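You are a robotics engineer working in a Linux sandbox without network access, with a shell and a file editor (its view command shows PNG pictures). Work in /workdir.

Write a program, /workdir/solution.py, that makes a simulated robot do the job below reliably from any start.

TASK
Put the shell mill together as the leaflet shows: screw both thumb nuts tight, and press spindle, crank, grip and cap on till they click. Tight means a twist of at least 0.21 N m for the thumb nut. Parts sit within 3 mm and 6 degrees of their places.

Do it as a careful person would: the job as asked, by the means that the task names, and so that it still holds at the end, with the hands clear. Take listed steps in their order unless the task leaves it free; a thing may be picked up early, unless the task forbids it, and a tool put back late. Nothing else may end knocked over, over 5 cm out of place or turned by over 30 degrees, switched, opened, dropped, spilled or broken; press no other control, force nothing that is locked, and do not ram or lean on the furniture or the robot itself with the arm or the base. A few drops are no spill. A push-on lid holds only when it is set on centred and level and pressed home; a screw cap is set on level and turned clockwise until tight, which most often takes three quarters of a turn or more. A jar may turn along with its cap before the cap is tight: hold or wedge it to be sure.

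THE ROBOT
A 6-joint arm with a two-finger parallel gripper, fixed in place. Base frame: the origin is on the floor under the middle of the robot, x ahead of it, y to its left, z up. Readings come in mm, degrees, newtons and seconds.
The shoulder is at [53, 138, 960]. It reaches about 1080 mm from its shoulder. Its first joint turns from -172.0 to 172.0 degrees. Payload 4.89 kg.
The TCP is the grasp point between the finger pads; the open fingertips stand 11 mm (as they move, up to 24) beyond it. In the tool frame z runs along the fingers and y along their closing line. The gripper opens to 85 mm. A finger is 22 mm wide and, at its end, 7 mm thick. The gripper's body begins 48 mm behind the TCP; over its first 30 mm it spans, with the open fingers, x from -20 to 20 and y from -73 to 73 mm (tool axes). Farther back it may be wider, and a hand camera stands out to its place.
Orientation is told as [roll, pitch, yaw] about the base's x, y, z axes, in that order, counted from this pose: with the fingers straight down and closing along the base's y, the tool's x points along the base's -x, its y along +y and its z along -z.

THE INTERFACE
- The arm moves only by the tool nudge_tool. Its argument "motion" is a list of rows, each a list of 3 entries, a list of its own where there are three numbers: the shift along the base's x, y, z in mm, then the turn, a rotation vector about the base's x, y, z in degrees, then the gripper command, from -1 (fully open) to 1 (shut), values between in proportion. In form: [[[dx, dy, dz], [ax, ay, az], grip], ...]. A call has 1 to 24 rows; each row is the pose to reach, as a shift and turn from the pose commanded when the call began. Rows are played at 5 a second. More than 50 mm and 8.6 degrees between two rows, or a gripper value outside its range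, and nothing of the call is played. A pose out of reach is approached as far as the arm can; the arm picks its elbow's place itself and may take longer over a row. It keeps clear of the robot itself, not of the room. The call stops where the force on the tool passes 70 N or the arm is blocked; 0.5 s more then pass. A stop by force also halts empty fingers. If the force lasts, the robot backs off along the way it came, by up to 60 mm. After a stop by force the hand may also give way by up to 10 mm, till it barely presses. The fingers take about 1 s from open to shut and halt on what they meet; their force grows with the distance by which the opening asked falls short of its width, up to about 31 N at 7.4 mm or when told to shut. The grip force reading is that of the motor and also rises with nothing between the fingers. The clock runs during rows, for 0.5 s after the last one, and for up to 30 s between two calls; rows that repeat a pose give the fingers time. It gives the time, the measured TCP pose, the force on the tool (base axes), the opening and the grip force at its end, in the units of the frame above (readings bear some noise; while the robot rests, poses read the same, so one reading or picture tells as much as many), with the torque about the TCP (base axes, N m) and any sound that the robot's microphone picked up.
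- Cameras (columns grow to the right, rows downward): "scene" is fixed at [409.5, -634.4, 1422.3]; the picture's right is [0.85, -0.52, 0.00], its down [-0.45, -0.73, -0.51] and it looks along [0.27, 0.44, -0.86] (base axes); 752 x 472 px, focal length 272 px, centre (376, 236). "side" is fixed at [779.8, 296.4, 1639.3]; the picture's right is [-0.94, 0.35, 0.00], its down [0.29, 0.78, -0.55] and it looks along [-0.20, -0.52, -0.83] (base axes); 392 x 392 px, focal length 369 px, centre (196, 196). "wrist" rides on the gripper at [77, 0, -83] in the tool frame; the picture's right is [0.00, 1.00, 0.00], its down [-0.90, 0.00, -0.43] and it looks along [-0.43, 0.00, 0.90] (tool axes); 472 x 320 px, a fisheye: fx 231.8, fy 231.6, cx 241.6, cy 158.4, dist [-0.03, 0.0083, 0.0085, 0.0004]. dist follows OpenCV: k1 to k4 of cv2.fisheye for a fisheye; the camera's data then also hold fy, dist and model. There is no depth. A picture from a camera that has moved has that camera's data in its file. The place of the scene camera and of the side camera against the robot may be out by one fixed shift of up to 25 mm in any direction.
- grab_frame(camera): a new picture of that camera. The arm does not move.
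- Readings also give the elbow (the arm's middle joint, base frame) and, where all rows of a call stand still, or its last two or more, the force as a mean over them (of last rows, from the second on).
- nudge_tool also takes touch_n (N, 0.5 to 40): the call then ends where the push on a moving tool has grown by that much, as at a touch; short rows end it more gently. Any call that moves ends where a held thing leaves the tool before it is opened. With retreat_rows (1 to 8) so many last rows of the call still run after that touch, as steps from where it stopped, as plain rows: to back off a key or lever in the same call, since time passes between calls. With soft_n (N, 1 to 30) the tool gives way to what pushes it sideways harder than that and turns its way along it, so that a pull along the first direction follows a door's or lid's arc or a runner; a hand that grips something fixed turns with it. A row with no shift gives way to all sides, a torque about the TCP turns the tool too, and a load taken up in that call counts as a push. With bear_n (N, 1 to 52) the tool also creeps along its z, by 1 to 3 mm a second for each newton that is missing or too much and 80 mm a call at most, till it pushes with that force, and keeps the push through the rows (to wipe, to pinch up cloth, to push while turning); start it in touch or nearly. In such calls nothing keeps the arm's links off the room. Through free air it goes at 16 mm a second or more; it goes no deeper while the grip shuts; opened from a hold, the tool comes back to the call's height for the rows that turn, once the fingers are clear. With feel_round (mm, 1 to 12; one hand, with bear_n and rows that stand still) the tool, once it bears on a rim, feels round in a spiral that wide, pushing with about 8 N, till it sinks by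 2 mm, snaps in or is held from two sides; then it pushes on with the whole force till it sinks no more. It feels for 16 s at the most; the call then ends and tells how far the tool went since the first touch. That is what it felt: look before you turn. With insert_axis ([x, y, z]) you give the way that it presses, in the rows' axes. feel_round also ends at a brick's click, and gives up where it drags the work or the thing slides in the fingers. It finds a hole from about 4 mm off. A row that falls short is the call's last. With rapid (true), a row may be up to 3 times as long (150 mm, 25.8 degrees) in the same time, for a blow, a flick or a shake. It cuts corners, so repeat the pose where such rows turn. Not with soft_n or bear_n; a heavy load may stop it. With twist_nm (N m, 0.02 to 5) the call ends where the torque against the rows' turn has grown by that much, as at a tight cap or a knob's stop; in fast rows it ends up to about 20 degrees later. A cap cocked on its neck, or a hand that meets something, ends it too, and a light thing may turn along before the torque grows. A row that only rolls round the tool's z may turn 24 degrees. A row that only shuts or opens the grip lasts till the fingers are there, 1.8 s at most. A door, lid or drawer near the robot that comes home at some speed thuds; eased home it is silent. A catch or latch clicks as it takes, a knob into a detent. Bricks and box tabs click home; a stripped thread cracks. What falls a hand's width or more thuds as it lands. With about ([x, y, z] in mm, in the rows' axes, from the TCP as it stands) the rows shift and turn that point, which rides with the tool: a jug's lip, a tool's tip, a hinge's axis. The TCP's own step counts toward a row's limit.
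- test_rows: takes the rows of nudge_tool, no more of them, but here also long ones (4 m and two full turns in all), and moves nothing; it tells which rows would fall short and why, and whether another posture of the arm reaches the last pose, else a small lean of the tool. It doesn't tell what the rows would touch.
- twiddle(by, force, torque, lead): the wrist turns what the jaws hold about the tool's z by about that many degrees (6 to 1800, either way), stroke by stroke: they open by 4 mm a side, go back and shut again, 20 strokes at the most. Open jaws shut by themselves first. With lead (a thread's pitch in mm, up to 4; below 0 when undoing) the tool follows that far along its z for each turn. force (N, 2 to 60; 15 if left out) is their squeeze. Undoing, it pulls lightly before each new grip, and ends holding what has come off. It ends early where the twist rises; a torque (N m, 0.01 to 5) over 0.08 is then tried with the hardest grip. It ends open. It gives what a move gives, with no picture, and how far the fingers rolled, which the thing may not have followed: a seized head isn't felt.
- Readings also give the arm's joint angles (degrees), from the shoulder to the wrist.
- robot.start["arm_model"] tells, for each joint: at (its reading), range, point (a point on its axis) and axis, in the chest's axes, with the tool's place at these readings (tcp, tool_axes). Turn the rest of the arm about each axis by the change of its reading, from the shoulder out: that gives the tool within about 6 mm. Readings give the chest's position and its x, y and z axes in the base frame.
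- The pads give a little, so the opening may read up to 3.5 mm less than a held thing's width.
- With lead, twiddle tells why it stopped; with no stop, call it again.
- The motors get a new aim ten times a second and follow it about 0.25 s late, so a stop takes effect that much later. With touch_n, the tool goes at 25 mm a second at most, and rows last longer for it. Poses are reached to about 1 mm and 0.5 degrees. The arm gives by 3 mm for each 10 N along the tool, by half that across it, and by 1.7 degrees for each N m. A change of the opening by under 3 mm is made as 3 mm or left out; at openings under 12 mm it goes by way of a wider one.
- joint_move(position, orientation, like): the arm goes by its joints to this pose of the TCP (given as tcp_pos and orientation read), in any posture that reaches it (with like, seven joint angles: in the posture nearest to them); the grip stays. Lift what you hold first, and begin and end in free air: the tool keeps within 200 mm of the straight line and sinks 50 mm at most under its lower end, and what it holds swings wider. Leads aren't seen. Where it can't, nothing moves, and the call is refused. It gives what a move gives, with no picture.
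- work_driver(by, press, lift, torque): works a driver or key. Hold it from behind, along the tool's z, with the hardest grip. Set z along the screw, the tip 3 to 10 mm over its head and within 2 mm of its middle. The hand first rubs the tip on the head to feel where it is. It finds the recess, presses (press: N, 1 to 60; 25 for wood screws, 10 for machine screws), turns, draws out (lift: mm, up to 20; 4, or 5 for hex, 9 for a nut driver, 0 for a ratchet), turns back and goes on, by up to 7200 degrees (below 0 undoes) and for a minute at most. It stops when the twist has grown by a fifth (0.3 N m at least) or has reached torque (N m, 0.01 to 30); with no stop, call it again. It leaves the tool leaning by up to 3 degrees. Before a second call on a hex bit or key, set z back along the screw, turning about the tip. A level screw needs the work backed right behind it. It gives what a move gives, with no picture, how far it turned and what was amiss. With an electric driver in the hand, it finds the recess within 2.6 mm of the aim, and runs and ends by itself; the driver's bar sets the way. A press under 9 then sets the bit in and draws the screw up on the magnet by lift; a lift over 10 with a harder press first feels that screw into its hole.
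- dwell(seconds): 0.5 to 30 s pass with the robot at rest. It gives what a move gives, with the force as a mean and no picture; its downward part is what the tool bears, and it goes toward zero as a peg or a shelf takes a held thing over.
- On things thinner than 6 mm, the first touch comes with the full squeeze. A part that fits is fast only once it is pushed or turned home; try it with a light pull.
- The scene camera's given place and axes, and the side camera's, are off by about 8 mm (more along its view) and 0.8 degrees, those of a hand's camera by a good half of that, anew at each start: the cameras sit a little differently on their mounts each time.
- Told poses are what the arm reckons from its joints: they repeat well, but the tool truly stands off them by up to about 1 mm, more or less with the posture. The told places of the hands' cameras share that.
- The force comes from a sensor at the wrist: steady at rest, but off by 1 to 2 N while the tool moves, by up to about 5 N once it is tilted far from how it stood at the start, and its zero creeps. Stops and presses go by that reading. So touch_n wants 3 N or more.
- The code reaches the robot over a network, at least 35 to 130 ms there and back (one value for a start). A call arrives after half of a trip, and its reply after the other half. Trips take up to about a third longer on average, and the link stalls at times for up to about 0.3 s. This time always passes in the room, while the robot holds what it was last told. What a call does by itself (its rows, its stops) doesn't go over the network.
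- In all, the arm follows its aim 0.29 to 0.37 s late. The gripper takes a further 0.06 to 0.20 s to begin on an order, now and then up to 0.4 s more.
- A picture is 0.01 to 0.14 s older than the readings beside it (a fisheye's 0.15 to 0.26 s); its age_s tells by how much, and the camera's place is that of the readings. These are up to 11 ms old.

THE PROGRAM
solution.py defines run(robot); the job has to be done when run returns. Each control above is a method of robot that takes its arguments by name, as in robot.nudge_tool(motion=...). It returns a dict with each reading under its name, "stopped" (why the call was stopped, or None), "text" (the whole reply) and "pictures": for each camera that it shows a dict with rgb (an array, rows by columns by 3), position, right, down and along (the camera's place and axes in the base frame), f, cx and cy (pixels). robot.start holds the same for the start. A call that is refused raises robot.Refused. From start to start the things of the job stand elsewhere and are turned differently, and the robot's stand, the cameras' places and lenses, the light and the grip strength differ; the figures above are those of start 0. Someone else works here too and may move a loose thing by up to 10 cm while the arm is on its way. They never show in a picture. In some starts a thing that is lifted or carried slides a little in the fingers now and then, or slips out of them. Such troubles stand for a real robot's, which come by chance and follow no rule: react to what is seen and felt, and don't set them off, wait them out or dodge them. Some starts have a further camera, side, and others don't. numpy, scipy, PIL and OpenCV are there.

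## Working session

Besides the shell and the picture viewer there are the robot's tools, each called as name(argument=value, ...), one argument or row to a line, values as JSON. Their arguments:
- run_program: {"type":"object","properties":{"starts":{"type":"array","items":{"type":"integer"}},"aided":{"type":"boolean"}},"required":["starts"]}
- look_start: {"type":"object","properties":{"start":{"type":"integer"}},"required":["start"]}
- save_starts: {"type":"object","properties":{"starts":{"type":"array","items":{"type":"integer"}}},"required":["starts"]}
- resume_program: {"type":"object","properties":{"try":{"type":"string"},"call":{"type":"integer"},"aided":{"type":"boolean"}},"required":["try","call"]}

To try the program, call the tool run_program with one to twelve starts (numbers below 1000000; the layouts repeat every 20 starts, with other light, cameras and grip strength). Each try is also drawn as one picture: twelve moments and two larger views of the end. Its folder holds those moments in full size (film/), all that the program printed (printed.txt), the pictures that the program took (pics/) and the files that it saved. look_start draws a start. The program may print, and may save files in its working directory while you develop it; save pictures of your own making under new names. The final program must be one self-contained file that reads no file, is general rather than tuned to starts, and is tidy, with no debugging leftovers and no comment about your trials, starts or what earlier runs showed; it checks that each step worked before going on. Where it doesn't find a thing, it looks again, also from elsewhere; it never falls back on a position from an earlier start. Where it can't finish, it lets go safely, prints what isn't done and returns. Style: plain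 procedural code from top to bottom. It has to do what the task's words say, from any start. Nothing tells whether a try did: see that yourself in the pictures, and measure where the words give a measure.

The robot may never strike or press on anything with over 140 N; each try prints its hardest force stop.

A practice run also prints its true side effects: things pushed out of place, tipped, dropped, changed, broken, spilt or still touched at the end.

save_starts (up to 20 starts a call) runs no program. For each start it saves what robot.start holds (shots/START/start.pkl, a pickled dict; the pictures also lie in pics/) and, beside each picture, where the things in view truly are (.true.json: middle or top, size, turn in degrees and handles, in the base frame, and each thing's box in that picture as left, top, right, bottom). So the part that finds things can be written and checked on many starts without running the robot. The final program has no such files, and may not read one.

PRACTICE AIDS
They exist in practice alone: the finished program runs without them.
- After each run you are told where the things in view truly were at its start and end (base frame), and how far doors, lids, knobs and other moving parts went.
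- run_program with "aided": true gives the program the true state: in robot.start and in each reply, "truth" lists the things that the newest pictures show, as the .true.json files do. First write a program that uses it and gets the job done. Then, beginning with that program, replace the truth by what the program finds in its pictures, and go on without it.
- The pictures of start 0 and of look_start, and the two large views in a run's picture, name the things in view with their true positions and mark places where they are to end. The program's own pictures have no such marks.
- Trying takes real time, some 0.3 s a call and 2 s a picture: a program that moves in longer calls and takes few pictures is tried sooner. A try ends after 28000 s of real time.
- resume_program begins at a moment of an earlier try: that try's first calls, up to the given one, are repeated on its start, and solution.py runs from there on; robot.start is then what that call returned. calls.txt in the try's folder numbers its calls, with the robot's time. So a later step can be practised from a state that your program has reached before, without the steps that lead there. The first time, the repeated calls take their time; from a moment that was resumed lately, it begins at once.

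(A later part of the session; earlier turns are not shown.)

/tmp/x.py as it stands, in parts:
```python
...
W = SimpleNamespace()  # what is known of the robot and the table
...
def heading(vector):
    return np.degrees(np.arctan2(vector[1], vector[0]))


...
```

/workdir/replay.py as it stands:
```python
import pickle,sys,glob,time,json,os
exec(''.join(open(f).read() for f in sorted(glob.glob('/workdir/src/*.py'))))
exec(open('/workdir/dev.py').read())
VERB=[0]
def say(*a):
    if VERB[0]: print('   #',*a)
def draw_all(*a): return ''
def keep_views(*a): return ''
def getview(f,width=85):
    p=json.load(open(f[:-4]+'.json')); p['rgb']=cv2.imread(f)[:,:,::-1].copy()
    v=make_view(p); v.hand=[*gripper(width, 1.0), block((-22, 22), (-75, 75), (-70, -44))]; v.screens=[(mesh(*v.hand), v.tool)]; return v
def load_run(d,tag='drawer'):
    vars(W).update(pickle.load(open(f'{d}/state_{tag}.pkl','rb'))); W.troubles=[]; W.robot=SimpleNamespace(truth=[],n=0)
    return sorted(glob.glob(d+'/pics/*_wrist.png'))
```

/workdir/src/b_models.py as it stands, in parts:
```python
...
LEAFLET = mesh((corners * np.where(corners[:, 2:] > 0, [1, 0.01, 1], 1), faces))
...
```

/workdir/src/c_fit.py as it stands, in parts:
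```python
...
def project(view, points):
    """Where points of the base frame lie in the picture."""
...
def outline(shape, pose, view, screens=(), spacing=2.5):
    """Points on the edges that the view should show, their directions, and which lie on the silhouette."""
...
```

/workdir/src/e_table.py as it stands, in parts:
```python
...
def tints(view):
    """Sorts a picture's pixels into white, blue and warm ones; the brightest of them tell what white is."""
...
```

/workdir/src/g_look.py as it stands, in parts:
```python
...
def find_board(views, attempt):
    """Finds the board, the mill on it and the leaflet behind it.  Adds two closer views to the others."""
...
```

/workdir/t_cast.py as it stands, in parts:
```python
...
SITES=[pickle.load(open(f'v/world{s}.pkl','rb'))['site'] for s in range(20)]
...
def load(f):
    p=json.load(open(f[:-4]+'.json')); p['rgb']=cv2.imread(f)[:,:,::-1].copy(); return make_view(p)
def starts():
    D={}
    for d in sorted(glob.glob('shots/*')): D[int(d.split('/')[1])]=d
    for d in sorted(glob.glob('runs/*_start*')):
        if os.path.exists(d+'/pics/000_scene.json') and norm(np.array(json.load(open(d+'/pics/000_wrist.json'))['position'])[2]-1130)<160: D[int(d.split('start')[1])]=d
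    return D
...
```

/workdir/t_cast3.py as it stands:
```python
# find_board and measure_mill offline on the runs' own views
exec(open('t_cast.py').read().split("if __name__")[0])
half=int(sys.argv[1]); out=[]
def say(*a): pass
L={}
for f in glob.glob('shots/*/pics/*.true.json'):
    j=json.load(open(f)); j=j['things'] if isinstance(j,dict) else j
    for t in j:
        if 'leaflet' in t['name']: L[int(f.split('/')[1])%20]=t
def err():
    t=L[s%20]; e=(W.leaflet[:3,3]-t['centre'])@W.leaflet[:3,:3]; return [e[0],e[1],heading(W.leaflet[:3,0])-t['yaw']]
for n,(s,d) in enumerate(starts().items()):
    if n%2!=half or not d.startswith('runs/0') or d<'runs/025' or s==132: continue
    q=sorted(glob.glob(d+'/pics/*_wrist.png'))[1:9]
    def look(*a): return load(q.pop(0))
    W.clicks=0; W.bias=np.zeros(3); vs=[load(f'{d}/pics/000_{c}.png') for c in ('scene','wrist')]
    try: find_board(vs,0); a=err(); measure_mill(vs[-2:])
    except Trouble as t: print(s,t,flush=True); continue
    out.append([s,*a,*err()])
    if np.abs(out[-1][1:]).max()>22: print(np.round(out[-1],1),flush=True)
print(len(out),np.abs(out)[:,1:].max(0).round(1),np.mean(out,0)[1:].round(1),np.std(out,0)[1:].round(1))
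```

```bash
cd /workdir; cat src/g_look.py src/j_run.py
```

```text
# ---------------------------------------------------------------- looking round

def find_board(views, attempt):
    """Finds the board, the mill on it and the leaflet behind it.  Adds two closer views to the others."""
    W.parts, W.mount = [], np.eye(4)
    W.fixed = W.clutter = np.full(CELLS, 300, np.float32)
    W.site = search(views, board_marks([25]), np.eye(4), (100, -800, 600, -200), (900, 800, 900, 20), 50 + 40 * attempt)
    near = [look(camera_pose(apply(W.site, (x + 40 * attempt, y, 0)), 90, pitch, 440 / np.sin(np.radians(pitch))))
            for x, y, pitch in ((-90, -60, 75), (60, 160, 48))]
    views += near
    W.site = search(near, board_marks([7, 18]), W.site, (-70, -70, -70, -8), (70, 70, 70, 8), 15)
    W.site, board_share = fit(BOARD_SHAPE, W.site, near, (20, 20, 20, 0.01, 0.01, 3), reaches=(4, 3, 2, 1.5))
    W.mill, mill_share = fit(MILL, W.site, near, (20, 20, 5, 0.01, 0.01, 5))
    say('board', W.site[:3, 3], heading(W.site[:3, 0]), board_share, mill_share)
    if min(board_share, mill_share) < 0.35:
        raise Trouble('the board with the mill was not found')
    bare = apply(W.site, list(product(range(-300, 301, 20), range(-170, -90, 20), [0])))
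    colours = []
    for view in near:
        pixels = project(view, bare)
        columns, rows = pixels[in_picture(view, pixels)].astype(int).T
        colours.append(view.image[rows, columns])
    W.white = np.log(np.median(np.vstack(colours), 0) + 6)
    map_fixtures(near)
    W.clutter = np.full(CELLS, 150, np.float32)
    new_part('mill', W.mill, 'mill').seat = np.eye(4)


def map_fixtures(views):
    """Finds the leaflet, and maps the heights of that, the board and the table."""
    leaflet = search(views, leaflet_marks(), W.site, (-250, 170, -BOARD_THICK, -30), (250, 450, -BOARD_THICK, 30), 20)
    W.leaflet, _ = fit(LEAFLET, leaflet, views, (15, 15, 0.01, 0.01, 0.01, 5), reaches=(8, 6, 4, 3, 2))
    plan, (half, deep, high) = floor_plan(), LEAFLET.size / [2, 2, 1]
    x, y, _ = np.abs(np.moveaxis(apply(inv(W.leaflet) @ W.site, plan), 2, 0))
    tent = np.where(x < half + 10, high * (1 - np.maximum(y - 10, 0) / deep), 0) - BOARD_THICK
    W.fixed = np.maximum(plan[..., 2], tent).astype(np.float32)


def measure_mill(overviews):
    """Looks at the mill from six sides, to learn its place and how the hand camera sits."""
    sides = ((180, 70), (150, 45), (90, 40), (30, 45), (0, 70), (90, 90))
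    views = [look(camera_pose(apply(W.mill, (0, 0, 100)), yaw, pitch, 235)) for yaw, pitch in sides]
    share = calibrate(views, (12, 10, 8, 6, 4, 3, 2, 1.5, 1.5))
    say('cal', share, desc(W.mill), W.mount[:3, 3], rotvec(W.mount), W.bias)
    if share < 0.45:
        raise Trouble('the mill could not be measured')
    for view in overviews:
        view.pose = view.told @ W.mount
    fits = [fit(BOARD_SHAPE, guess, overviews + views, (5, 5, 0.01, 0.01, 0.01, 1), reaches=(8, 6, 4, 3, 2, 1.5),
                screens=[(MILL, W.mill)])
            for guess in (W.mill, shift(z=W.mill[2, 3] - W.site[2, 3]) @ W.site)]
    W.site, _ = max(fits, key=lambda one: one[1])
    say('site', desc(W.mill))
    place_mill(W.mill)
    map_fixtures(overviews + views)


def place_mill(pose):
    W.mill = pose
    for part in W.parts:
        if part.seat is not None:
            part.pose = pose @ part.seat


def built(but=None):
    """The shapes and poses of the mill and of what is on it."""
    return [(SHAPES[part.kind], part.pose) for part in W.parts if part.seat is not None and part.name != but]


def follow_mill(views):
    """Corrects the mill's place from views of it; gives the share of its edges found."""
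    screens = built(but='mill') + ([(SHAPES[W.held.kind], views[0].tool @ W.in_hand)] if W.held else [])
    pose, share = fit(MILL, W.mill, views, (3, 3, 0.01, 0.01, 0.01, 2), screens=screens)
    moved = norm((pose - W.mill)[:3, 3]) > 1.5
    doubtful = len(views) == 1 and moved and shown('mill', W.mill, views[0], screens) > 0.5 * share
    say('mill', desc(pose), doubtful, round(share, 2))
    if share > 0.4 and not doubtful:
        place_mill(pose)
    return share


def still_there(part, views):
    """Whether the views plainly show a loose part where it is thought to be."""
    near, screens = nearest_views(views, part.pose[:3, 3], 2), screens_for(part.kind, part.pose)
    share = fit(SHAPES[part.kind], part.pose, near, (1, 1, 1, 2, 2, 2), reaches=(2, 1.5, 1.5), screens=screens)[1]
    say('kept', part.kind, round(share, 2), miss(part.kind, part.pose))
    return share > 0.58 and not misled(part.kind, part.pose)


def survey():
    """Passes over the whole table and finds all the parts that are not on the mill yet."""
    W.surveys += 1
    way, y = (1, -50) if W.surveys % 2 else (-1, -30 - 45 * (W.surveys // 2 % 2))
    views = []
    for x in range(-480, 301, 130):
        pose = W.site @ shift(way * (x + 77), y, 227) @ hand(90 - 90 * way)
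        wide = cv2.dilate(height_map(), np.ones((9, 9), np.uint8))
        views.append(look(shift(z=max(0, 15 - room([pose], hand_points(85), wide)[0])) @ pose, 85))
    near = nearest_views(views, W.mill[:3, 3], 3)
    if follow_mill(near) < 0.4:
        steps = range(-112, 113, 28)
        starts = [W.mill @ shift(x, y) @ turn(z=yaw) for x, y, yaw in product(steps, steps, (-8, 0, 8))]
        place_mill(settle('mill', locate('mill', starts, near)[1], near))
    W.parts = [part for part in W.parts if part.name or (W.searches < 4 and still_there(part, views))]
    missing = Counter(kind_of(name) for name in ['holder', *PLACES]) - Counter(part.kind for part in W.parts)
    find_parts(missing.elements(), views)


def dark_end_up(pose, views, screens):
    """The spindle's pose, turned end for end if need be so that its dark end is its upper one.

    The bright steel may mirror dark things, so it is the sharp step in the shade that tells.
    """
    def step(end, view):
        side = unit(np.cross(end[:3, 2], view.pose[:3, 3] - end[:3, 3]))
        points = apply(end, np.outer(np.arange(110, 131), UP))
        shade = np.mean([sample(view, view.image.sum(2), points + aside * side) for aside in range(-3, 4)], 0)
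        if shade.min() == 0 or screened(view, points, screens).any():
            return 0.55  # between a plain end and a dark one
        return np.convolve(np.log(shade), [-1, -1, -1, 0, 0, 1, 1, 1], 'valid')[3:-3].max()

    ends = pose, pose @ about(SHAPES['spindle'].middle, turn(x=180))
    say('ends', [[round(step(end, view), 2) for view in views] for end in ends])
    return max(ends, key=lambda end: sum(step(end, view) for view in views))


def refit(kind, pose, views, screens):
    """The best pose near a known one, whichever way up the part may lie."""
    gap = ground_gap(kind, pose)
    for _ in range(2):
        before = inv(W.site) @ pose
        middle, yaw = apply(before, SKINS[kind].mean(0)), heading(before[:3, 2 if kind == 'spindle' else 0])
        starts = [pose, *(lies(kind, middle, yaw) if gap < 25 else [])]
        starts += [pose @ shift(z=z) for z in range(-45, 46, 15)] if kind == 'spindle' else []
        starts += list(tumbled(kind, [apply(pose, SHAPES[kind].middle)] * 150)) if gap > 6 else []
        pose = locate(kind, starts, views, screens, aloft=gap > 6)[1]
        if norm(apply(inv(W.site) @ pose - before, SKINS[kind].mean(0))) < 3:
            break
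    return settle(kind, dark_end_up(pose, views, screens) if kind == 'spindle' else pose, views)


def examine(part):
    """Looks at a part from two sides, or more if need be, and fits its pose."""
    kind, shape, views, screens = part.kind, SHAPES[part.kind], [], screens_for(part.kind, part.pose)
    standing = kind == 'spindle' and tilt(part.pose) < 20 and abs(ground_gap(kind, part.pose)) < 5
    W.misses.append((kind, apply(part.pose, shape.middle)))  # till it has been seen
    for pitch in (55, 55, 65, 45) if standing else (88, 50, 62, 75):
        views.append(look(viewpoint(part, 150 + 0.6 * max(shape.size), pitch, views)))
        if len(views) < 2:
            continue
        if standing:
            pose, _ = fit(shape, part.pose, views, (2, 2, 0.01, 1, 1, 0.01), screens=screens)
        else:
            pose = refit(kind, part.pose, views[-3:], screens)
        shares, gap = [shown(kind, pose, view, screens) for view in views], ground_gap(kind, pose)
        say('examine', kind, desc(pose), np.round(shares, 2), 'gap', round(gap, 1), miss(kind, pose), draw_all(kind, views, pose), keep_views('ex', part, views))
        rests = abs(gap) < 4 or (gap > 0 and len(views) > 2)
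        if rests and min(shares[-2:]) > 0.4 and np.mean(shares[-3:]) > 0.75 - 0.065 * len(views):
            part.pose = pose
            W.misses.pop()
            return
        if max(shares[-2:]) < 0.3 or shares[-1] < 0.12:
            break
    raise Lost(f'the {kind} is not where it was seen')


def mill_views():
    """Two views from high over the mill, always from the same places."""
    return [look(camera_pose(apply(W.site, (0, 0, 120)), 90, pitch, 270), 85) for pitch in (58, 90)]


def changes(old, new):
    """How surely each pixel differs between two views from one place (0 to 1)."""
    before, after, near = light(old), light(new), np.ones((3, 3))
    excess = np.maximum(0, np.maximum(after - cv2.dilate(before, near), cv2.erode(before, near) - after))
    return np.clip(cv2.GaussianBlur(np.minimum(norm(excess * [1, 2, 2], axis=2), 0.4), (0, 0), 1.5) / 0.25 - 0.2, 0, 1)


def find_fallen(part):
    """Looks for a fallen part on and round the mill, where its views have changed; tells whether it is there."""
    kind, shape, views = part.kind, SHAPES[part.kind], mill_views()
    layers = [changes(old, new) for old, new in zip(W.before, views)]
    for view, layer in zip(views, layers):  # edges that were there before are not the part's
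        fresh = cv2.GaussianBlur(cv2.dilate(layer, np.ones((9, 9))), (0, 0), 2)[..., None]
        view.image = fresh * view.image + (1 - fresh) * cv2.GaussianBlur(view.image, (0, 0), 5)
        view.edges = edge_field(view.image)
    points, heights = W.random.choice(SKINS[kind], 60), cv2.dilate(height_map(without=part), np.ones((5, 5), np.uint8))

    def changed(places):
        return sum(weight * sample(view, layer, places) for weight, view, layer in zip((0.4, 0.6), views, layers))

    def cover(poses):
        afloat = np.clip(room(poses, points, heights) / 15, 0, 1)
        return changed(points @ np.swapaxes(poses[:, :3, :3], 1, 2) + poses[:, None, :3, 3]).mean(1) * (1 - afloat)

    spots = apply(W.mill, list(product(range(-130, 131, 5), range(-130, 131, 5), range(5, 215, 6))))
    odds = changed(spots) ** 8
    say('fallen odds', kind, odds.sum(), keep_views('fallen', part, views))
    if odds.sum() < 0.5:
        return False
    poses = tumbled(kind, W.random.choice(spots, 300, p=odds / odds.sum()))
    for size in np.linspace(1, 0.2, 40):
        steps = size * W.random.normal(size=(len(poses), 6))
        tries = poses @ np.array([shift(*5 * step[:3]) @ about(shape.middle, turn(*8 * step[3:])) for step in steps])
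        poses = np.where((cover(tries) > cover(poses))[:, None, None], tries, poses)
    _, pose, share = locate(kind, poses[np.argsort(-cover(poses))[:200]], views, built(), aloft=True)
    say('fallen', kind, desc(pose), round(share, 2), cover(pose[None]), miss(kind, pose), draw_all('fallen_' + kind, views, pose))
    if share < 0.45 or cover(pose[None])[0] < 0.5:
        return False
    W.parts = [other for other in W.parts if other is not part] + [part]
    part.pose, part.name, part.seat = pose, None, None
    return True


def shown(kind, pose, view, screens=()):
    """The share of a part's edges that a view shows at this pose."""
    return fit(SHAPES[kind], pose, [view], (0.1, 0.1, 0.1, 0.1, 0.1, 0.1), reaches=(2,), screens=screens)[1]


# ---------------------------------------------------------------- the job

def begin(robot):
    W.robot, W.arm, W.chest = robot, robot.start['arm_model'], shift(*robot.start['chest position'])
    W.bias, W.mount, W.opening, W.clicks, W.surveys = np.zeros(3), np.eye(4), 85.0, 0, 0
    W.parts, W.misses, W.troubles, W.held, W.fallen, W.searches = [], [], [], None, None, 0
    W.random = np.random.default_rng(0)
    note(robot.start)
    W.aim = W.tool


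def get_bearings():
    """Finds and measures the mill, from other places if need be, and then finds the parts."""
    views = [make_view(picture) for picture in W.robot.start['pictures'].values()]
    for attempt in range(4):
        try:
            find_board(views, attempt)
            measure_mill(views[-2:])
            survey()
            W.before = mill_views()
            return
        except (Trouble, W.robot.Refused):
            say('TROUBLE', traceback.format_exc())
            if attempt == 3:
                raise


def build(steps):
    """Goes through the steps, striking each off the list once it has worked."""
    while steps:
        try:
            if W.troubles:
                recover(W.troubles[-1])
            do_step(steps[0])
            W.troubles, W.fallen, W.searches, W.before = [], None, 0, mill_views()
            say('DONE', steps[0], keep(steps[0].replace(' ', '_')))
            steps.pop(0)
        except (Trouble, W.robot.Refused) as trouble:
            W.troubles.append(trouble)
            if len(W.troubles) > 11:
                raise


def withdraw():
    """Puts down whatever is still in the fingers, and lifts the hand clear."""
    if W.held:
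        try:
            set_down()
        except (Trouble, W.robot.Refused):
            move(shift(z=-350) @ W.aim, 5, touch_n=5)
            let_go(W.width + 10)
    move(shift(z=60) @ W.aim, 10, rest=1, touch_n=10)


def run(robot):
    begin(robot)
    steps = list(PLACES)
    try:
        get_bearings()
        build(steps)
        print('The mill is put together.')
    except Exception as error:
        say('FAILED', traceback.format_exc())
        print(f'Gave up: {error}. Not done: {", ".join(steps)}.')
    withdraw()
```

```bash
cd /workdir; cat src/h_handle.py src/i_build.py
```

```text
# ---------------------------------------------------------------- taking and setting down

LARGE = ('drawer', 'hopper', 'bar', 'crank')  # one view tells well how these sit in the hand


def seen_in_hand(view):
    """The held part's pose in the tool's frame as one view shows it, and the share of its edges found."""
    reaches = (12, 9, 6, 4, 3, 2, 1.5) if W.held.kind in LARGE else (6, 4, 3, 2, 1.5, 1.5)
    guess = view.tool @ W.in_hand
    pose, share = fit(SHAPES[W.held.kind], guess, [view], (3, 1, 2, 2, 4, 1), view.tool, reaches, built())
    say('in hand', W.held.kind, *in_hand_report(view, pose, share))
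    return inv(view.tool) @ pose, share


def take(part, grasp, opening):
    """Grips a part and lifts it."""
    kind, goal = part.kind, part.pose @ grasp.swing @ grasp.pose
    say('take', kind, grasp.point, grasp.yaw, round(180 - tilt(grasp.pose)), 'hand tilt', round(180 - tilt(goal)), opening, round(grasp.cost, 1))
    view = look(goal @ shift(z=-45), opening)
    pose, share = fit(SHAPES[kind], part.pose, [view], (2, 2, 0.2, 0.5, 0.5, 2), screens=screens_for(kind, part.pose))
    say('still there', round(share, 2), (pose - part.pose)[:3, 3])
    if share < 0.35 or norm(apply(pose - part.pose, grasp.point)) > 3:
        raise Trouble(f'the {kind} has moved')
    move(goal @ shift(z=-8), 5, touch_n=8) or move(goal, 3, rest=1, touch_n=6)
    blocked = norm((W.tool - goal)[:3, 3]) > 2.5
    if not blocked:
        set_opening(0, soft_n=8)
    if blocked or not max(grasp.width - 7, 1.5) < W.width < grasp.width + 5:
        part.bad_holds.append(goal)
        let_go(opening)
        raise Trouble(f'the {kind} could not be gripped')
    view = snap()
    W.held, W.grasp, W.in_hand = part, grasp, inv(view.tool) @ part.pose @ grasp.swing
    W.in_hand = shift(y=-apply(W.in_hand, grasp.point)[1]) @ W.in_hand
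    W.first_seen = seen_in_hand(view)
    gap = ground_gap(kind, part.pose)
    if move(shift(z=215 - gap) @ W.aim, 6, rest=1, soft_n=2.5) if gap > 30 else move(shift(z=40) @ W.aim, 6, rest=1):
        raise Trouble(f'the {kind} did not come up')


def follow_held(view):
    """Corrects how the held part sits in the hand; gives up the hold if that has changed much."""
    (first, first_share), (now, share) = W.first_seen, seen_in_hand(view)
    middle = SHAPES[W.held.kind].middle
    slid = [max(norm(apply(now - before, middle)) / 2.2, norm(rotvec(now @ inv(before))) / 4)
            for before in (W.in_hand, first)]
    say('slid', round(min(slid) * 2.2, 1), 0, round(first_share, 2), round(share, 2))
    if share < 0.55 * first_share:
        raise Trouble(f'the {W.held.kind} has slid in the fingers')
    if W.held.kind in LARGE or (share > 0.8 and slid[0] > 0.8):
        W.in_hand = now
    elif W.held.kind != 'spindle' and min(slid) > 1:
        W.in_hand = now if slid[0] < slid[1] else now @ inv(first) @ W.in_hand
    W.first_seen = now, share


def tool_for(pose):
    """Where the tool is when the held part is at this pose."""
    return pose @ inv(W.in_hand)


def let_go(opening, back=30):
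    if W.held:
        W.held.pose, W.held = W.tool @ W.in_hand, None
    set_opening(opening)
    move(W.aim @ shift(z=-back), 6, rest=1)


def in_drawer_lane(points):
    """Which points of the base frame lie in the way along which the drawer goes in."""
    x, y, z = np.moveaxis(apply(inv(W.mill), points), -1, 0)
    return (np.abs(x) < 62) & (y > -208) & (y < -70) & (z > 8)


def free_spots():
    """A map of the distance to the nearest thing or edge, and the roomiest spots on the board."""
    plan = floor_plan()
    lane = cv2.dilate(in_drawer_lane(apply(shift(z=20) @ W.site, plan)).astype(np.uint8), np.ones((15, 15))) > 0
    lane &= not any(part.name == 'drawer' for part in W.parts)
    heights = height_map()
    near_tall = cv2.dilate((heights > 60).astype(np.uint8), np.ones((31, 31))) > 0
    bare = (heights == 0) & (plan[..., 2] == 0) & ~lane & ~near_tall
    space = CELL * cv2.distanceTransform(bare.astype(np.uint8), cv2.DIST_L2, 3)
    spots = plan[::8, ::8].reshape(-1, 3)
    worth = np.minimum(space[cells(spots)], 60) - 0.04 * norm(spots - apply(inv(W.site), W.tool[:3, 3]), axis=1)
    return space, spots[np.argsort(-np.where(space[cells(spots)] > 12, worth, -1e3))[:50]]


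def set_down():
    """Stands the held part on a free spot of the board, as near to upright (the spindle to flat) as the hand allows."""
    part, points = W.held, SKINS[W.held.kind]
    widths, (space, spots), heights = (W.width, W.width + 7), free_spots(), height_map()
    axis = np.array([1, 0, 0]) if part.kind in ('bar', 'crank') else unit(W.in_hand[1, :3] * [1, 1, 0])
    wanted = 90 if part.kind == 'spindle' else 0
    ways = [turn(*axis * angle) for angle in sorted(range(-180, 180, 3), key=lambda angle: abs(abs(angle) - wanted))]
    fingers = np.vstack([hand_points(width) for width in widths])
    least = np.where(fingers[:, 2] < 2, 5, 0.5)
    for way in ways:
        x, y, _ = apply(way, points.mean(0))
        way = shift(-x, -y, -apply(way, points)[:, 2].min()) @ way
        if tilt(tool_for(way)) < 112 or np.any(apply(tool_for(way), fingers)[:, 2] < least):
            continue
        local = np.array([shift(*spot) @ turn(z=yaw) @ way for spot in spots for yaw in range(0, 360, 30)])
        spare = space[cells(points[::7] @ np.swapaxes(local[:, :3, :3], 1, 2) + local[:, None, :3, 3])].min(1)
        tools = tool_for(W.site @ local)
        good = np.flatnonzero(spare > 6)
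        good = good[hand_fits(tools[good], widths, heights, 0.3)] if len(good) else good
        if len(good):
            costs = awkwardness(tools[good]) - np.minimum(spare[good], 40) / 4
            costs += np.abs(arm_angles(tools[good])[0] - W.angles).max(1) / 40
            costs += W.random.uniform(0, 6 if wanted else 0, len(costs))  # a new lie offers the spindle new holds
            if costs.min() < 100:
                goal = tools[good[costs.argmin()]]
                break
    else:
        raise Trouble(f'there is no room to put the {part.kind} down')
    say('set down', part.kind, desc(goal @ W.in_hand), 'hand tilt', round(180 - tilt(goal)))
    travel(shift(z=25) @ goal)
    move(shift(z=6) @ goal, 4, touch_n=4) or move(shift(z=-8) @ goal, 1.5, touch_n=3.5)
    let_go(widths[1], 35)
    if tilt(part.pose) < 55 and not wanted:
        level = turn(z=heading(part.pose[:3, 0])) @ shift(*-points.mean(0))
        part.pose = shift(*apply(part.pose, points.mean(0))) @ level
        part.pose = shift(z=-ground_gap(part.kind, part.pose)) @ part.pose


def push_ways(part):
    """The ways in which the shut fingers can push a hemmed-in part free, the best first: their first and last pose."""
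    heights, points = height_map(without=part), apply(inv(W.site) @ part.pose, SKINS[part.kind])
    middle, level, top = points.mean(0), ground(points.mean(0)), points[:, 2].max()
    even = (heights == level) & (floor_plan()[..., 1] > TABLE_FRONT + 15)
    space, ways = CELL * cv2.distanceTransform(even.astype(np.uint8), cv2.DIST_L2, 5), []
    for length, yaw in product((16, 26, 36, 46), range(0, 360, 15)):
        frame = shift(*middle[:2]) @ turn(z=yaw)
        spare = space[cells(points + np.linspace(0, length, 6)[:, None, None] * frame[:3, 0])]
        if spare[0].min() < 12 and spare[-1].min() > 14 and np.diff(np.sum(spare == 0, 1)).max() <= 0:
            ahead, aside, _ = apply(inv(frame), points).T
            rear = ahead[np.abs(aside) < 10].min() - 11
            for tip, side in product(np.arange(level + 1.2, min(top - 2.5, level + 14), 2), (0, 180)):
                path = [W.site @ frame @ shift(rear + gone, 0, tip + fingertip(0)) @ hand(side)
                        for gone in (-4, length / 2, length)]
                ways.append((length + 3 * tip, path))
    paths = np.reshape([path for _, path in sorted(ways, key=lambda way: way[0])], (-1, 3, 4, 4))
    for step in range(3):
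        paths = paths[hand_fits(paths[:, step], [0], heights, 0.9)] if len(paths) else paths
    return paths[:, ::2]


def push(part, start, end):
    """Pushes a part along the ground."""
    way = (end - start)[:3, 3]
    say('push', part.kind, way @ W.site[:3, :3], desc(start), true_pose(part.kind))
    travel(shift(z=45) @ start, 0)
    if move(shift(z=6) @ start, 5, touch_n=5) or move(start, 1.5, rest=1, touch_n=4):
        move(shift(z=1) @ W.aim, rest=1)
    move(shift(*way) @ W.aim, 3, rest=1, touch_n=10)
    part.pose = shift(*unit(way) * ((W.tool - start)[:3, 3] @ unit(way) - 4)) @ part.pose
    move(shift(*-4 * unit(way)) @ W.aim)
    move(shift(z=45) @ W.aim, 8, rest=1)


def make_room(part):
    """Moves a hemmed-in part or one that lies close to it; tells whether there was a way to."""
    def gap(other):
        return cdist(*[apply(one.pose, SKINS[one.kind][::5]) for one in (part, other)]).min()

    near = sorted((other for other in W.parts if other is not part and not other.name and gap(other) < 25), key=gap)
    for other in near:
        examine(other)
        holds = rank_holds(other, moving_holds(other))
        if holds and holds[0][0].firm:
            take(other, *holds[0])
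            set_down()
            return True
    for other in [part, *near]:
        for start, end in push_ways(other):
            push(other, start, end)
            return True
    return False


def move_aside(part):
    """Takes a part from where it lies and stands it on a free spot, or else makes room for the fingers round it."""
    holds = rank_holds(part, moving_holds(part))
    if not (holds and holds[0][0].firm) and make_room(part):
        return
    if not holds:
        W.misses.append((part.kind, apply(part.pose, SHAPES[part.kind].middle)))
        raise Lost(f'the fingers have no room at the {part.kind}')
    take(part, *holds[0])
    set_down()


def has_fallen_home(part, name):
    """Whether a part that slipped out of the fingers has slid down to its seat by itself."""
    if part.kind in ('drawer', 'spindle'):
        return False
    off = inv(W.mill @ PLACES[name]) @ settle(part.kind, part.pose, [])
    askew = heading(off[:3, 0]) if part.kind == 'crank' else 0
    return norm(off[:2, 3]) < 3 and off[2, 3] < ENTRIES[part.kind][2] + 3 and max(tilt(off), abs(askew)) < 8


def fetch(name):
    """Finds the part for a step and takes it in a hold with which it can go on; gives it and its seat on the mill."""
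    kind = kind_of(name)
    loose = [part for part in W.parts if part.kind == kind and not part.name]
    if not loose:
        raise Lost(f'the {kind} was not found')
    part = min(loose, key=lambda one: (one is not W.fallen, tilt(one.pose)))
    spindle = next((one for one in W.parts if one.name == 'spindle' and kind != 'nut'), None)
    for _ in range(6):
        examine(part)
        if has_fallen_home(part, name):
            return part, PLACES[name]
        heights = height_map(without=spindle)
        for grasp, opening in rank_holds(part, fitting_holds(kind))[:200]:
            seat = seat_for(name, grasp, heights)
            if seat is not None:
                take(part, grasp, opening)
                return part, seat
        move_aside(part)
    raise Trouble(f'the {kind} could not be turned the right way up')


# ---------------------------------------------------------------- putting the parts on

def height_over(seat):
    """How far the held part is above its seat."""
    return (inv(W.mill @ seat) @ W.tool @ W.in_hand)[2, 3]


def hover(pose):
    """Carries the held part to a pose in the mill's frame, and looks how the part sits and where the mill stands."""
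    view = look(tool_for(W.mill @ pose))
    follow_held(view)
    in_sight = len(outline(MILL, W.mill, view)[0]) > 100
    if in_sight and follow_mill([view]) < 0.3:
        raise Lost('the mill is not where it was')


def sink(seat, height, step, at_rest):
    """Lowers the held part to a height over its seat, giving way to side forces; tells whether it got there."""
    while True:
        before = height_over(seat)
        way = height - (inv(W.mill @ seat) @ W.aim @ W.in_hand)[2, 3]
        stopped = move(shift(z=way) @ W.aim, step, touch_n=5, rest=2)
        push = (W.force - at_rest) * [1, 1, 0]
        say('sink', bool(stopped), round(height_over(seat), 1), (W.force - at_rest) @ W.mill[:3, :3])
        if norm(push) > 1.5:
            move(shift(*0.15 * push + 0.3 * unit(push)) @ W.aim, rest=1)
        if not stopped or before - height_over(seat) < 1:
            return not stopped
        step = min(step, 1.5)


def probe(seat):
    """Feels for the way on, a little to each side of where the held part has stuck; tells whether it found one."""
    stuck, start = height_over(seat), W.aim
    if W.held.kind == 'bar' and stuck < ENTRIES['bar'][0] - 10:
        tries = [about(W.mill[:3, 3], turn(z=angle)) for angle in (1.2, -1.2, 2.4, -2.4)]
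    else:
        rings = [(1.5, 60), (3.0, 45)] if stuck > ENTRIES[W.held.kind][0] - 10 else [(1.0, 90)]
        tries = [shift(*apply(turn(z=heading(W.mill[:3, 1]) + angle), (radius, 0, 0)))
                 for radius, spacing in rings for angle in range(0, 360, spacing)]
    for aside in tries:
        say('probe', aside[:3, 3])
        play([shift(z=stuck + 2.5 - height_over(seat)) @ W.aim, shift(z=2.5) @ aside @ start], rest=1)
        move(shift(z=-4) @ aside @ start, 1.5, touch_n=5, rest=1)
        if height_over(seat) < stuck - 2:
            return True
    play([shift(z=2.5) @ W.aim, shift(z=2.5) @ start], rest=1)
    return False


def thread_on(seat):
    """Leads the held part down to its seat."""
    kind = W.held.kind
    entry, stop, highest = ENTRIES[kind]
    hover(shift(z=entry + 14) @ seat)
    move(tool_for(W.mill @ shift(z=entry + 3) @ seat), 3, rest=3, touch_n=6)
    at_rest, probes = W.force, 0
    stages = [(max(entry - 9, stop), 1.5)] + [(stop + 9, 4)] * (entry > stop + 20) + [(stop, 1.5)]
    for height, step in stages:
        while height_over(seat) > height + 0.8 and not sink(seat, height, step, at_rest):
            if height_over(seat) < highest:
                return
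            probes += 1
            if probes > 3 or not probe(seat):
                if kind == 'spindle':  # it may be in its hole and have slid in the fingers: the click will tell
                    return
                move(shift(z=entry + 14 - height_over(seat)) @ W.aim, 4, touch_n=12)
                raise Trouble(f'the {kind} does not go on')


def slide_in_drawer(seat):
    """Leads the held drawer most of the way in and rests it there."""
    hover(shift(0, -112, 14) @ seat)
    for y, z, step in ((-112, 3.5, 3), (-22, 3, 4)):
        if move(tool_for(W.mill @ shift(0, y, z) @ seat), step, rest=1, touch_n=6):
            move(tool_for(W.mill @ shift(0, -112, 3.5) @ seat), 4, touch_n=12)
            raise Trouble('the drawer does not go in')
    move(tool_for(W.mill @ shift(0, -22, -1) @ seat), 1.5, touch_n=3)


def shut_drawer():
    """Pushes the drawer home by its knob."""
    home = W.mill @ shift(0, -98.5, 28 + fingertip(0)) @ hand(90)
    along = W.mill[:3, 1]
    travel(shift(*-36 * along) @ home, 0)
    for _ in range(3):
        if (home - W.tool)[:3, 3] @ along > 9:
            move(shift(*-6 * along) @ home, 3, touch_n=6)
        move(shift(*3 * along) @ home, 1.2, touch_n=4)
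        short = (home - W.tool)[:3, 3] @ along
        say('drawer short', round(short, 1))
        if short < 1.5:
            break
    move(shift(*-20 * along) @ W.aim, 6)
    set_opening(50)
    if short > 2.5:
        raise Trouble('the drawer is not home')


def bear_down(forces, clicks):
    """Presses down, harder each time, till there has been a click, and then once more; tells whether there was one."""
    for force in forces:
        clicked = W.clicks > clicks
        play([W.aim] * 4, bear_n=force, insert_axis=[0, 0, -1])
        if clicked:
            break
    return W.clicks > clicks


def press(part):
    """Presses a part on with the fingertips; they stand to both sides of the spindle where that sticks out."""
    top, opening = (12, 14) if part.kind == 'crank' else (SHAPES[part.kind].size[2], 0)
    on_top = PLACES[part.name] @ shift(z=top + fingertip(opening)) @ hand(90)
    follow_mill([look(shift(z=22) @ W.mill @ on_top, opening)])
    goal = W.mill @ on_top
    touched = move(shift(z=6) @ goal, 4, touch_n=5) or move(shift(z=-6) @ goal, 1.5, touch_n=5)
    if touched and (W.tool - goal)[2, 3] < 6:
        bear_down((22, 28, 34, 40), part.clicks)
    say('pressed', part.name, (W.tool - goal)[2, 3], W.clicks - part.clicks)
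    move(shift(z=35) @ W.aim, 6, rest=1)
    check(part)
    if W.clicks == part.clicks:
        raise Trouble(f'the {part.name} did not click')


def screw(nut, by, torques):
    """Turns a nut on by so many degrees at most, for each torque; tells whether its twist rose to one of them."""
    grasp = hold((0, 0, 9.4), 0 if nut.name == 'left nut' else 180, 0, BANDS['nut'][0], 6.5)
    follow_mill([look(shift(z=30) @ nut.pose @ grasp.pose, grasp.width + 12)])
    if move(nut.pose @ grasp.pose, 4, rest=1, touch_n=6):
        let_go(grasp.width + 12)
        raise Trouble(f'the fingers do not get round the {nut.name}')
    stopped = None
    for torque in torques:
        left = by
        while left > 30 and not stopped:
            reply = note(W.robot.twiddle(by=min(left, 1800), force=25, torque=torque, lead=LEAD))
            W.aim, W.opening, stopped = W.tool, W.width, reply['stopped']
            left, nut.turned = left - max(reply['fingers rolled'], 90), nut.turned + reply['fingers rolled']
    nut.seat = PLACES[nut.name] @ shift(z=LEAD * max(THREAD - nut.turned, 0) / 360)
    place_mill(W.mill)
    say('screwed', nut.name, nut.turned, stopped, true_pose('nut'), true_pose('bar'))
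    let_go(grasp.width + 12)
    return bool(stopped) and nut.turned > THREAD - 500


def tighten(nuts):
    """Draws the nuts tight in turn, so that the bar stays level, till neither gives any more."""
    firm = 0
    for nut in nuts * 5:
        firm = firm + 1 if screw(nut, 360, TIGHT) else 0
        if firm == 3:
            return
    raise Trouble('the nuts are not tight')


def named(name):
    return next((part for part in W.parts if part.name == name), None)


def mount(part, name, seat):
    """Notes that a part is on the mill; a nut rests at the top of its thread at first."""
    part.name, part.turned = name, 0
    part.seat = PLACES[name] @ shift(z=LEAD * THREAD / 360) if part.kind == 'nut' else seat
    place_mill(W.mill)


def clear_lane():
    """Moves the loose parts out of the drawer's way."""
    for part in list(W.parts) * 3:
        if not part.name and part.kind != 'drawer' and in_drawer_lane(apply(part.pose, SKINS[part.kind])).any():
            examine(part)
            move_aside(part)


def put_on(name):
    """Fetches a part and sets it on the mill."""
    if name == 'drawer':
        clear_lane()
    part, seat = fetch(name)
    if not W.held:
        mount(part, name, seat)
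        return part
    part.clicks = W.clicks
    if name == 'drawer':
        slide_in_drawer(seat)
    else:
        thread_on(seat)
    if name == 'spindle' and not bear_down((22, 25, 30), part.clicks):
        move(shift(z=40) @ W.aim, 4, rest=1)
        raise Trouble('the spindle did not click')
    say('on', name, round(height_over(seat), 1))
    let_go(W.grasp.width + (6 if name == 'drawer' else 10), 45 if name == 'drawer' else 30)
    mount(part, name, seat)
    return part


def check(part):
    """Looks whether a part sits in its place; one that does not counts as loose again."""
    shape, views = SHAPES[part.kind], []
    for pitch in (60, 75, 50):
        views.append(look(viewpoint(part, 200, pitch, views)))
        follow_mill(views)
        pose, share = fit(shape, part.pose, views, (2, 2, 2, 3, 3, 3), screens=built(but=part.name))
        off, askew = norm(apply(pose - part.pose, shape.middle)), tilt(pose)
        say('check', part.name, round(share, 2), round(off, 1), round(askew, 1), miss(part.kind, part.pose), draw_all('check_' + part.kind, views, pose))
        if share > 0.35 and off < 4.5 and askew < (7 if max(shape.size) > 45 else 14):
            return
    W.parts, W.fallen, W.searches = [other for other in W.parts if other is not part], part, 0
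    raise Lost(f'the {part.name} is not in its place')


def recover(trouble):
    """Frees the hand after a step that went wrong, and looks round again if something is lost."""
    say('TROUBLE', repr(trouble))
    if W.held:
        set_opening(0)
        if W.width > 1.5:
            set_down()
        else:
            W.held, W.fallen, W.searches, trouble = None, W.held, 0, Lost('it fell')
    if isinstance(trouble, Lost):
        W.searches += 1
        if not (W.fallen and W.searches % 2 and find_fallen(W.fallen)):
            survey()


def do_step(name):
    """Puts a part on, makes it fast and checks it."""
    part = named(name) or put_on(name)
    if name in ('crank', 'grip', 'cap'):
        press(part)
        return
    if name == 'drawer':
        shut_drawer()
    elif name == 'left nut':
        screw(part, THREAD - 200 - part.turned, SNUG)
    elif name == 'right nut':
        screw(part, THREAD + 300 - part.turned, SNUG)
        tighten([named('left nut'), part])
    check(part)
```

```bash
cd /workdir; cat t_cast.py; python3 - <<'E'
import json,glob
for f in sorted(glob.glob('shots/18/pics/*.true.json')):
    j=json.load(open(f)); j=j['things'] if isinstance(j,dict) else j
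    print(f,[t['name'] for t in j])
E
grep -n "def truth" -A12 *.py | head -40
```

```text
exec(open('replay.py').read())
SITES=[pickle.load(open(f'v/world{s}.pkl','rb'))['site'] for s in range(20)]
W.mount=np.eye(4)
def load(f):
    p=json.load(open(f[:-4]+'.json')); p['rgb']=cv2.imread(f)[:,:,::-1].copy(); return make_view(p)
def starts():
    D={}
    for d in sorted(glob.glob('shots/*')): D[int(d.split('/')[1])]=d
    for d in sorted(glob.glob('runs/*_start*')):
        if os.path.exists(d+'/pics/000_scene.json') and norm(np.array(json.load(open(d+'/pics/000_wrist.json'))['position'])[2]-1130)<160: D[int(d.split('start')[1])]=d
    return D
def col(v,pts):
    px=project(v,pts); ok=in_picture(v,px)&((pts-v.pose[:3,3])@v.pose[:3,2]>0)
    if ok.sum()<10: return None
    c,r=px[ok].astype(int).T; return np.median(v.image[r,c],0)+5
if __name__=='__main__':
    R={}
    for s,d in starts().items():
        S=SITES[s%20]
        for cam in ('scene','side','wrist'):
            f=f'{d}/pics/000_{cam}.png'
            if not os.path.exists(f): continue
            v=load(f); b=col(v,apply(S,list(product(range(-300,301,20),range(-170,-90,20),[0])))); t=col(v,apply(S,list(product(list(range(-480,-360,20))+list(range(360,480,20)),range(-170,60,20),[-10]))))
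            if b is None or t is None: continue
            im=cv2.GaussianBlur(v.image,(0,0),.8)+5; sh=im[...,1]; e=np.median(im[sh>np.percentile(sh,96)],0)
            R.setdefault(cam,[]).append([s,*b,*t,*e])
    w=lambda c:(c[:,0]-c[:,2])/(c[:,0]+c[:,2]); g=lambda c:(c[:,0]-c[:,1])/(c[:,0]+c[:,1])
    P=lambda x:np.round(np.percentile(x,[0,2,10,50,90,98,100]),2)
    for cam,r in R.items():
        r=np.array(r); b,t,e=r[:,1:4],r[:,4:7],r[:,7:]
        print(cam,len(r)); print(' board G',P(b[:,1]),'warm',P(w(b)),'rg',P(g(b))); print(' table B',P(t[:,2]),'warm',P(w(t)))
        print(' norm board G',P((b/e)[:,1]),'warm',P(w(b/e)),'rg',P(g(b/e))); print(' norm table B',P((t/e)[:,2]),'warm',P(w(t/e)))
        o=np.argsort(w(b)); print(' coldest',r[o[:5],0],'warmest',r[o[-6:],0],'darkest',r[np.argsort(b[:,1])[:5],0],'brightest',r[np.argsort(-b[:,1])[:5],0])
shots/18/pics/000_scene.true.json ['mill drawer', 'coil spring', 'cone burr', 'ring burr', 'red hopper', 'bridge bar', 'blue spacer', 'mill spindle', 'thumb nut', 'thumb nut', 'crank arm', 'crank grip', 'spindle cap']
shots/18/pics/000_side.true.json ['mill drawer', 'coil spring', 'cone burr', 'ring burr', 'red hopper', 'bridge bar', 'blue spacer', 'mill spindle', 'thumb nut', 'thumb nut', 'crank arm', 'crank grip', 'spindle cap']
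shots/18/pics/000_wrist.true.json ['mill drawer', 'coil spring', 'cone burr', 'ring burr', 'red hopper', 'bridge bar', 'blue spacer', 'mill spindle', 'thumb nut', 'thumb nut', 'crank arm', 'crank grip', 'spindle cap']
tools_truth.py:2:def truth(s):
tools_truth.py-3-    out=[]
tools_truth.py-4-    for c in ['scene','side','wrist']:
tools_truth.py-5-        try: t=json.load(open(f'/workdir/shots/{s}/pics/000_{c}.true.json'))['things']
tools_truth.py-6-        except FileNotFoundError: continue
tools_truth.py-7-        for x in t:
tools_truth.py-8-            if not any(o['name']==x['name'] and o['centre']==x['centre'] for o in out): out.append(x)
tools_truth.py-9-    return out
```

```bash
cd /workdir; python3 - <<'E'
s=open('t_cast3.py').read()
s=s.replace("    t=L[s%20]; e=","    if s%20 not in L: m=inv(SITES[s%20])@W.leaflet; print('  no truth',s%20,s,np.round([*m[:2,3],heading(m[:3,0])],1),flush=True); return [0,0,0]\n    t=L[s%20]; e=")
open('t_cast3.py','w').write(s)
E
export OMP_NUM_THREADS=1; (timeout 570 python3 t_cast3.py 0 > c3_0.txt 2>&1 & timeout 570 python3 t_cast3.py 1 > c3_1.txt 2>&1; wait); cat c3_0.txt c3_1.txt | sort -k3,3n -s | head -120
```

```text
[ 109.  -109.6    8.7   -1.2    0.     4.1   -0.4]
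  no truth 0 40 [ -6.5 296.6  -6.2]
  no truth 0 40 [  1.6 290.9  -6.8]
  no truth 0 60 [  3.5 284.8  -6.9]
  no truth 0 60 [ 90.8 279.7  -6.8]
  no truth 0 80 [  8.8 288.5  -6.5]
  no truth 0 80 [-29.4 294.4  -6.9]
  no truth 0 100 [  0.5 297.5  -6.9]
  no truth 0 100 [ 88.1 280.2  -7. ]
  no truth 0 120 [  0.2 296.7  -6.2]
  no truth 0 120 [ 87.3 281.2  -6.6]
  no truth 0 140 [  3.3 296.5  -6. ]
  no truth 0 140 [ 88.  278.4  -6.7]
  no truth 2 2 [-21.9 266.7  -2.1]
  no truth 2 2 [-58.8 269.1  -2.4]
  no truth 2 62 [-22.1 268.9  -2.5]
  no truth 2 62 [-68.5 270.7  -2.6]
  no truth 2 102 [-29.8 275.7  -2.9]
  no truth 2 102 [-69.2 271.3  -2.7]
  no truth 2 122 [-18.9 263.7  -1.8]
  no truth 2 122 [-61.6 268.4  -2.3]
  no truth 2 142 [-25.4 280.   -1.4]
  no truth 2 142 [-66.6 269.2  -2.5]
[19.   4.7  2.1  0.4 70.   3.4  0.2]
[121.    4.1   2.9  -0.7  89.9   2.3  -0.5]
  no truth 3 43 [-16.3 274.   -7.3]
  no truth 3 43 [ 74.3 264.7  -7.3]
  no truth 3 63 [-14.1 273.6  -7.8]
  no truth 3 63 [ 73.  266.   -7.5]
  no truth 3 83 [ -6.4 286.4  -7. ]
  no truth 3 83 [ 96.3 264.1  -7.5]
  no truth 3 103 [-12.9 278.8  -7. ]
  no truth 3 103 [ 91.8 262.5  -7.3]
  no truth 3 123 [ -6.5 275.8  -7.6]
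  no truth 3 123 [-10.  278.6  -7.7]
  no truth 5 45 [ -1.  277.7   7.4]
  no truth 5 45 [  1.  277.9   7.4]
[61.  -2.1  5.  -0.9 90.1  3.4 -0.5]
  no truth 5 65 [ -1.2 272.6   7.5]
  no truth 5 65 [-109.2  261.9    7.4]
  no truth 5 85 [ -0.8 279.2   7.8]
  no truth 5 85 [ -1.2 277.1   7.5]
  no truth 5 105 [  0.4 276.7   7.2]
  no truth 5 105 [  1.3 275.1   7.2]
  no truth 5 125 [  2.9 273.1   7. ]
  no truth 5 125 [-105.8  262.3    7.2]
39 [ 5.5 12.1  1.  86.3  5.6  0.6] [0.1 1.6 0.  0.  1.1 0.1] [ 1.6  3.9  0.3 15.8  1.9  0.2]
  no truth 6 46 [ 31.5 275.4   9.4]
  no truth 6 46 [ 26.7 278.8   9.1]
  no truth 6 66 [ 24.7 281.    9.4]
  no truth 6 66 [ 24.6 280.    9.2]
  no truth 6 86 [ 33.1 282.1  10. ]
  no truth 6 86 [ 27.5 279.2   8.9]
  no truth 6 106 [ 23.7 283.4   9.7]
  no truth 6 106 [ 27.6 280.2   9.1]
  no truth 6 126 [-81.4 257.4   9.4]
  no truth 6 126 [-83.8 262.1   9.3]
[99.   4.8  6.5 -0.3 70.1  3.5  0. ]
[114.   -0.8   7.8   1.  -35.1   4.6   0.5]
  no truth 8 68 [ 73.3 301.3  -8.7]
  no truth 8 68 [ 68.1 297.1  -9.2]
  no truth 8 108 [ 70.6 291.3  -9.9]
  no truth 8 108 [ 77.3 297.1  -9.1]
  no truth 8 128 [ 65.8 296.1  -8.6]
  no truth 8 128 [ 63.  298.7  -9. ]
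  no truth 8 48 [ 65.  302.7  -8.3]
  no truth 8 48 [ 72.8 296.9  -8.6]
[134.   -1.9   9.5   0.9 -26.9   5.6   0.5]
  no truth 10 70 [ -5.2 252.4   0.2]
  no truth 10 70 [-120.6  246.6    1.3]
  no truth 10 90 [ -5.2 252.    2.5]
  no truth 10 90 [-11.6 248.    1.3]
  no truth 10 110 [-10.6 246.1   0.7]
  no truth 10 110 [-102.5  245.9    1.1]
  no truth 10 130 [-12.9 252.4   2.1]
  no truth 10 130 [-122.2  243.1    1.5]
  no truth 10 50 [-11.  245.3   1.4]
  no truth 10 50 [-121.4  246.1    1.3]
[136.    3.8  10.4  -0.   86.3   4.6   0.1]
41 [109.6  11.4   4.9  90.1   5.4   0.5] [-2.5  3.   0.1  9.   2.4 -0. ] [17.5  4.   0.9 24.3  1.9  0.3]
  no truth 12 72 [-64.5 305.7   8.1]
  no truth 12 72 [-66.1 299.6   7.8]
  no truth 15 55 [-110.6  258.3    4.3]
  no truth 15 55 [-109.7  254.4    3.9]
  no truth 15 95 [-109.   256.6    3.5]
  no truth 15 95 [-109.9  257.3    3.5]
  no truth 15 135 [-115.3  256.     3.8]
  no truth 15 135 [-109.8  256.3    3.7]
  no truth 17 17 [ 11.1 242.4   7.1]
  no truth 17 17 [ 91.8 253.2   7.1]
  no truth 17 137 [ 11.  244.8   7.4]
  no truth 17 137 [  8.7 242.5   6.5]
  no truth 18 18 [  8.7 275.2 -10. ]
  no truth 18 18 [  9.4 274.2 -10.5]
  no truth 18 138 [ 19.  273.6 -10.4]
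  no truth 18 138 [ 11.  272.3 -10.6]
```

```bash
cd /workdir; cat > t_leaf2.py <<'E'
exec(open('t_cast.py').read().split("if __name__")[0])
def say(*a): pass
D=starts(); rows=[]
for s in (109,126,106):
    d=D[s]; q=sorted(glob.glob(d+'/pics/*_wrist.png'))[1:9]
    def look(*a): return load(q.pop(0))
    W.clicks=0; W.bias=np.zeros(3); vs=[load(f'{d}/pics/000_{c}.png') for c in ('scene','wrist')]
    find_board(vs,0); row=[]
    for v in vs[-2:]:
        im=v.image.astype(np.uint8)[:,:,::-1].copy()
        for p in project(v,outline(LEAFLET,W.leaflet,v)[0]): cv2.circle(im,(int(p[0]),int(p[1])),0,(0,0,255))
        row.append(im)
    t=tints(vs[-1]); row.append(np.array([(0,0,0),(255,255,255),(255,0,0),(0,0,255),(90,90,90)],np.uint8)[t])
    rows.append(np.hstack(row))
cv2.imwrite('v/leaf.png',np.vstack(rows))
E
python3 t_leaf2.py
```

```text
(no output)
```

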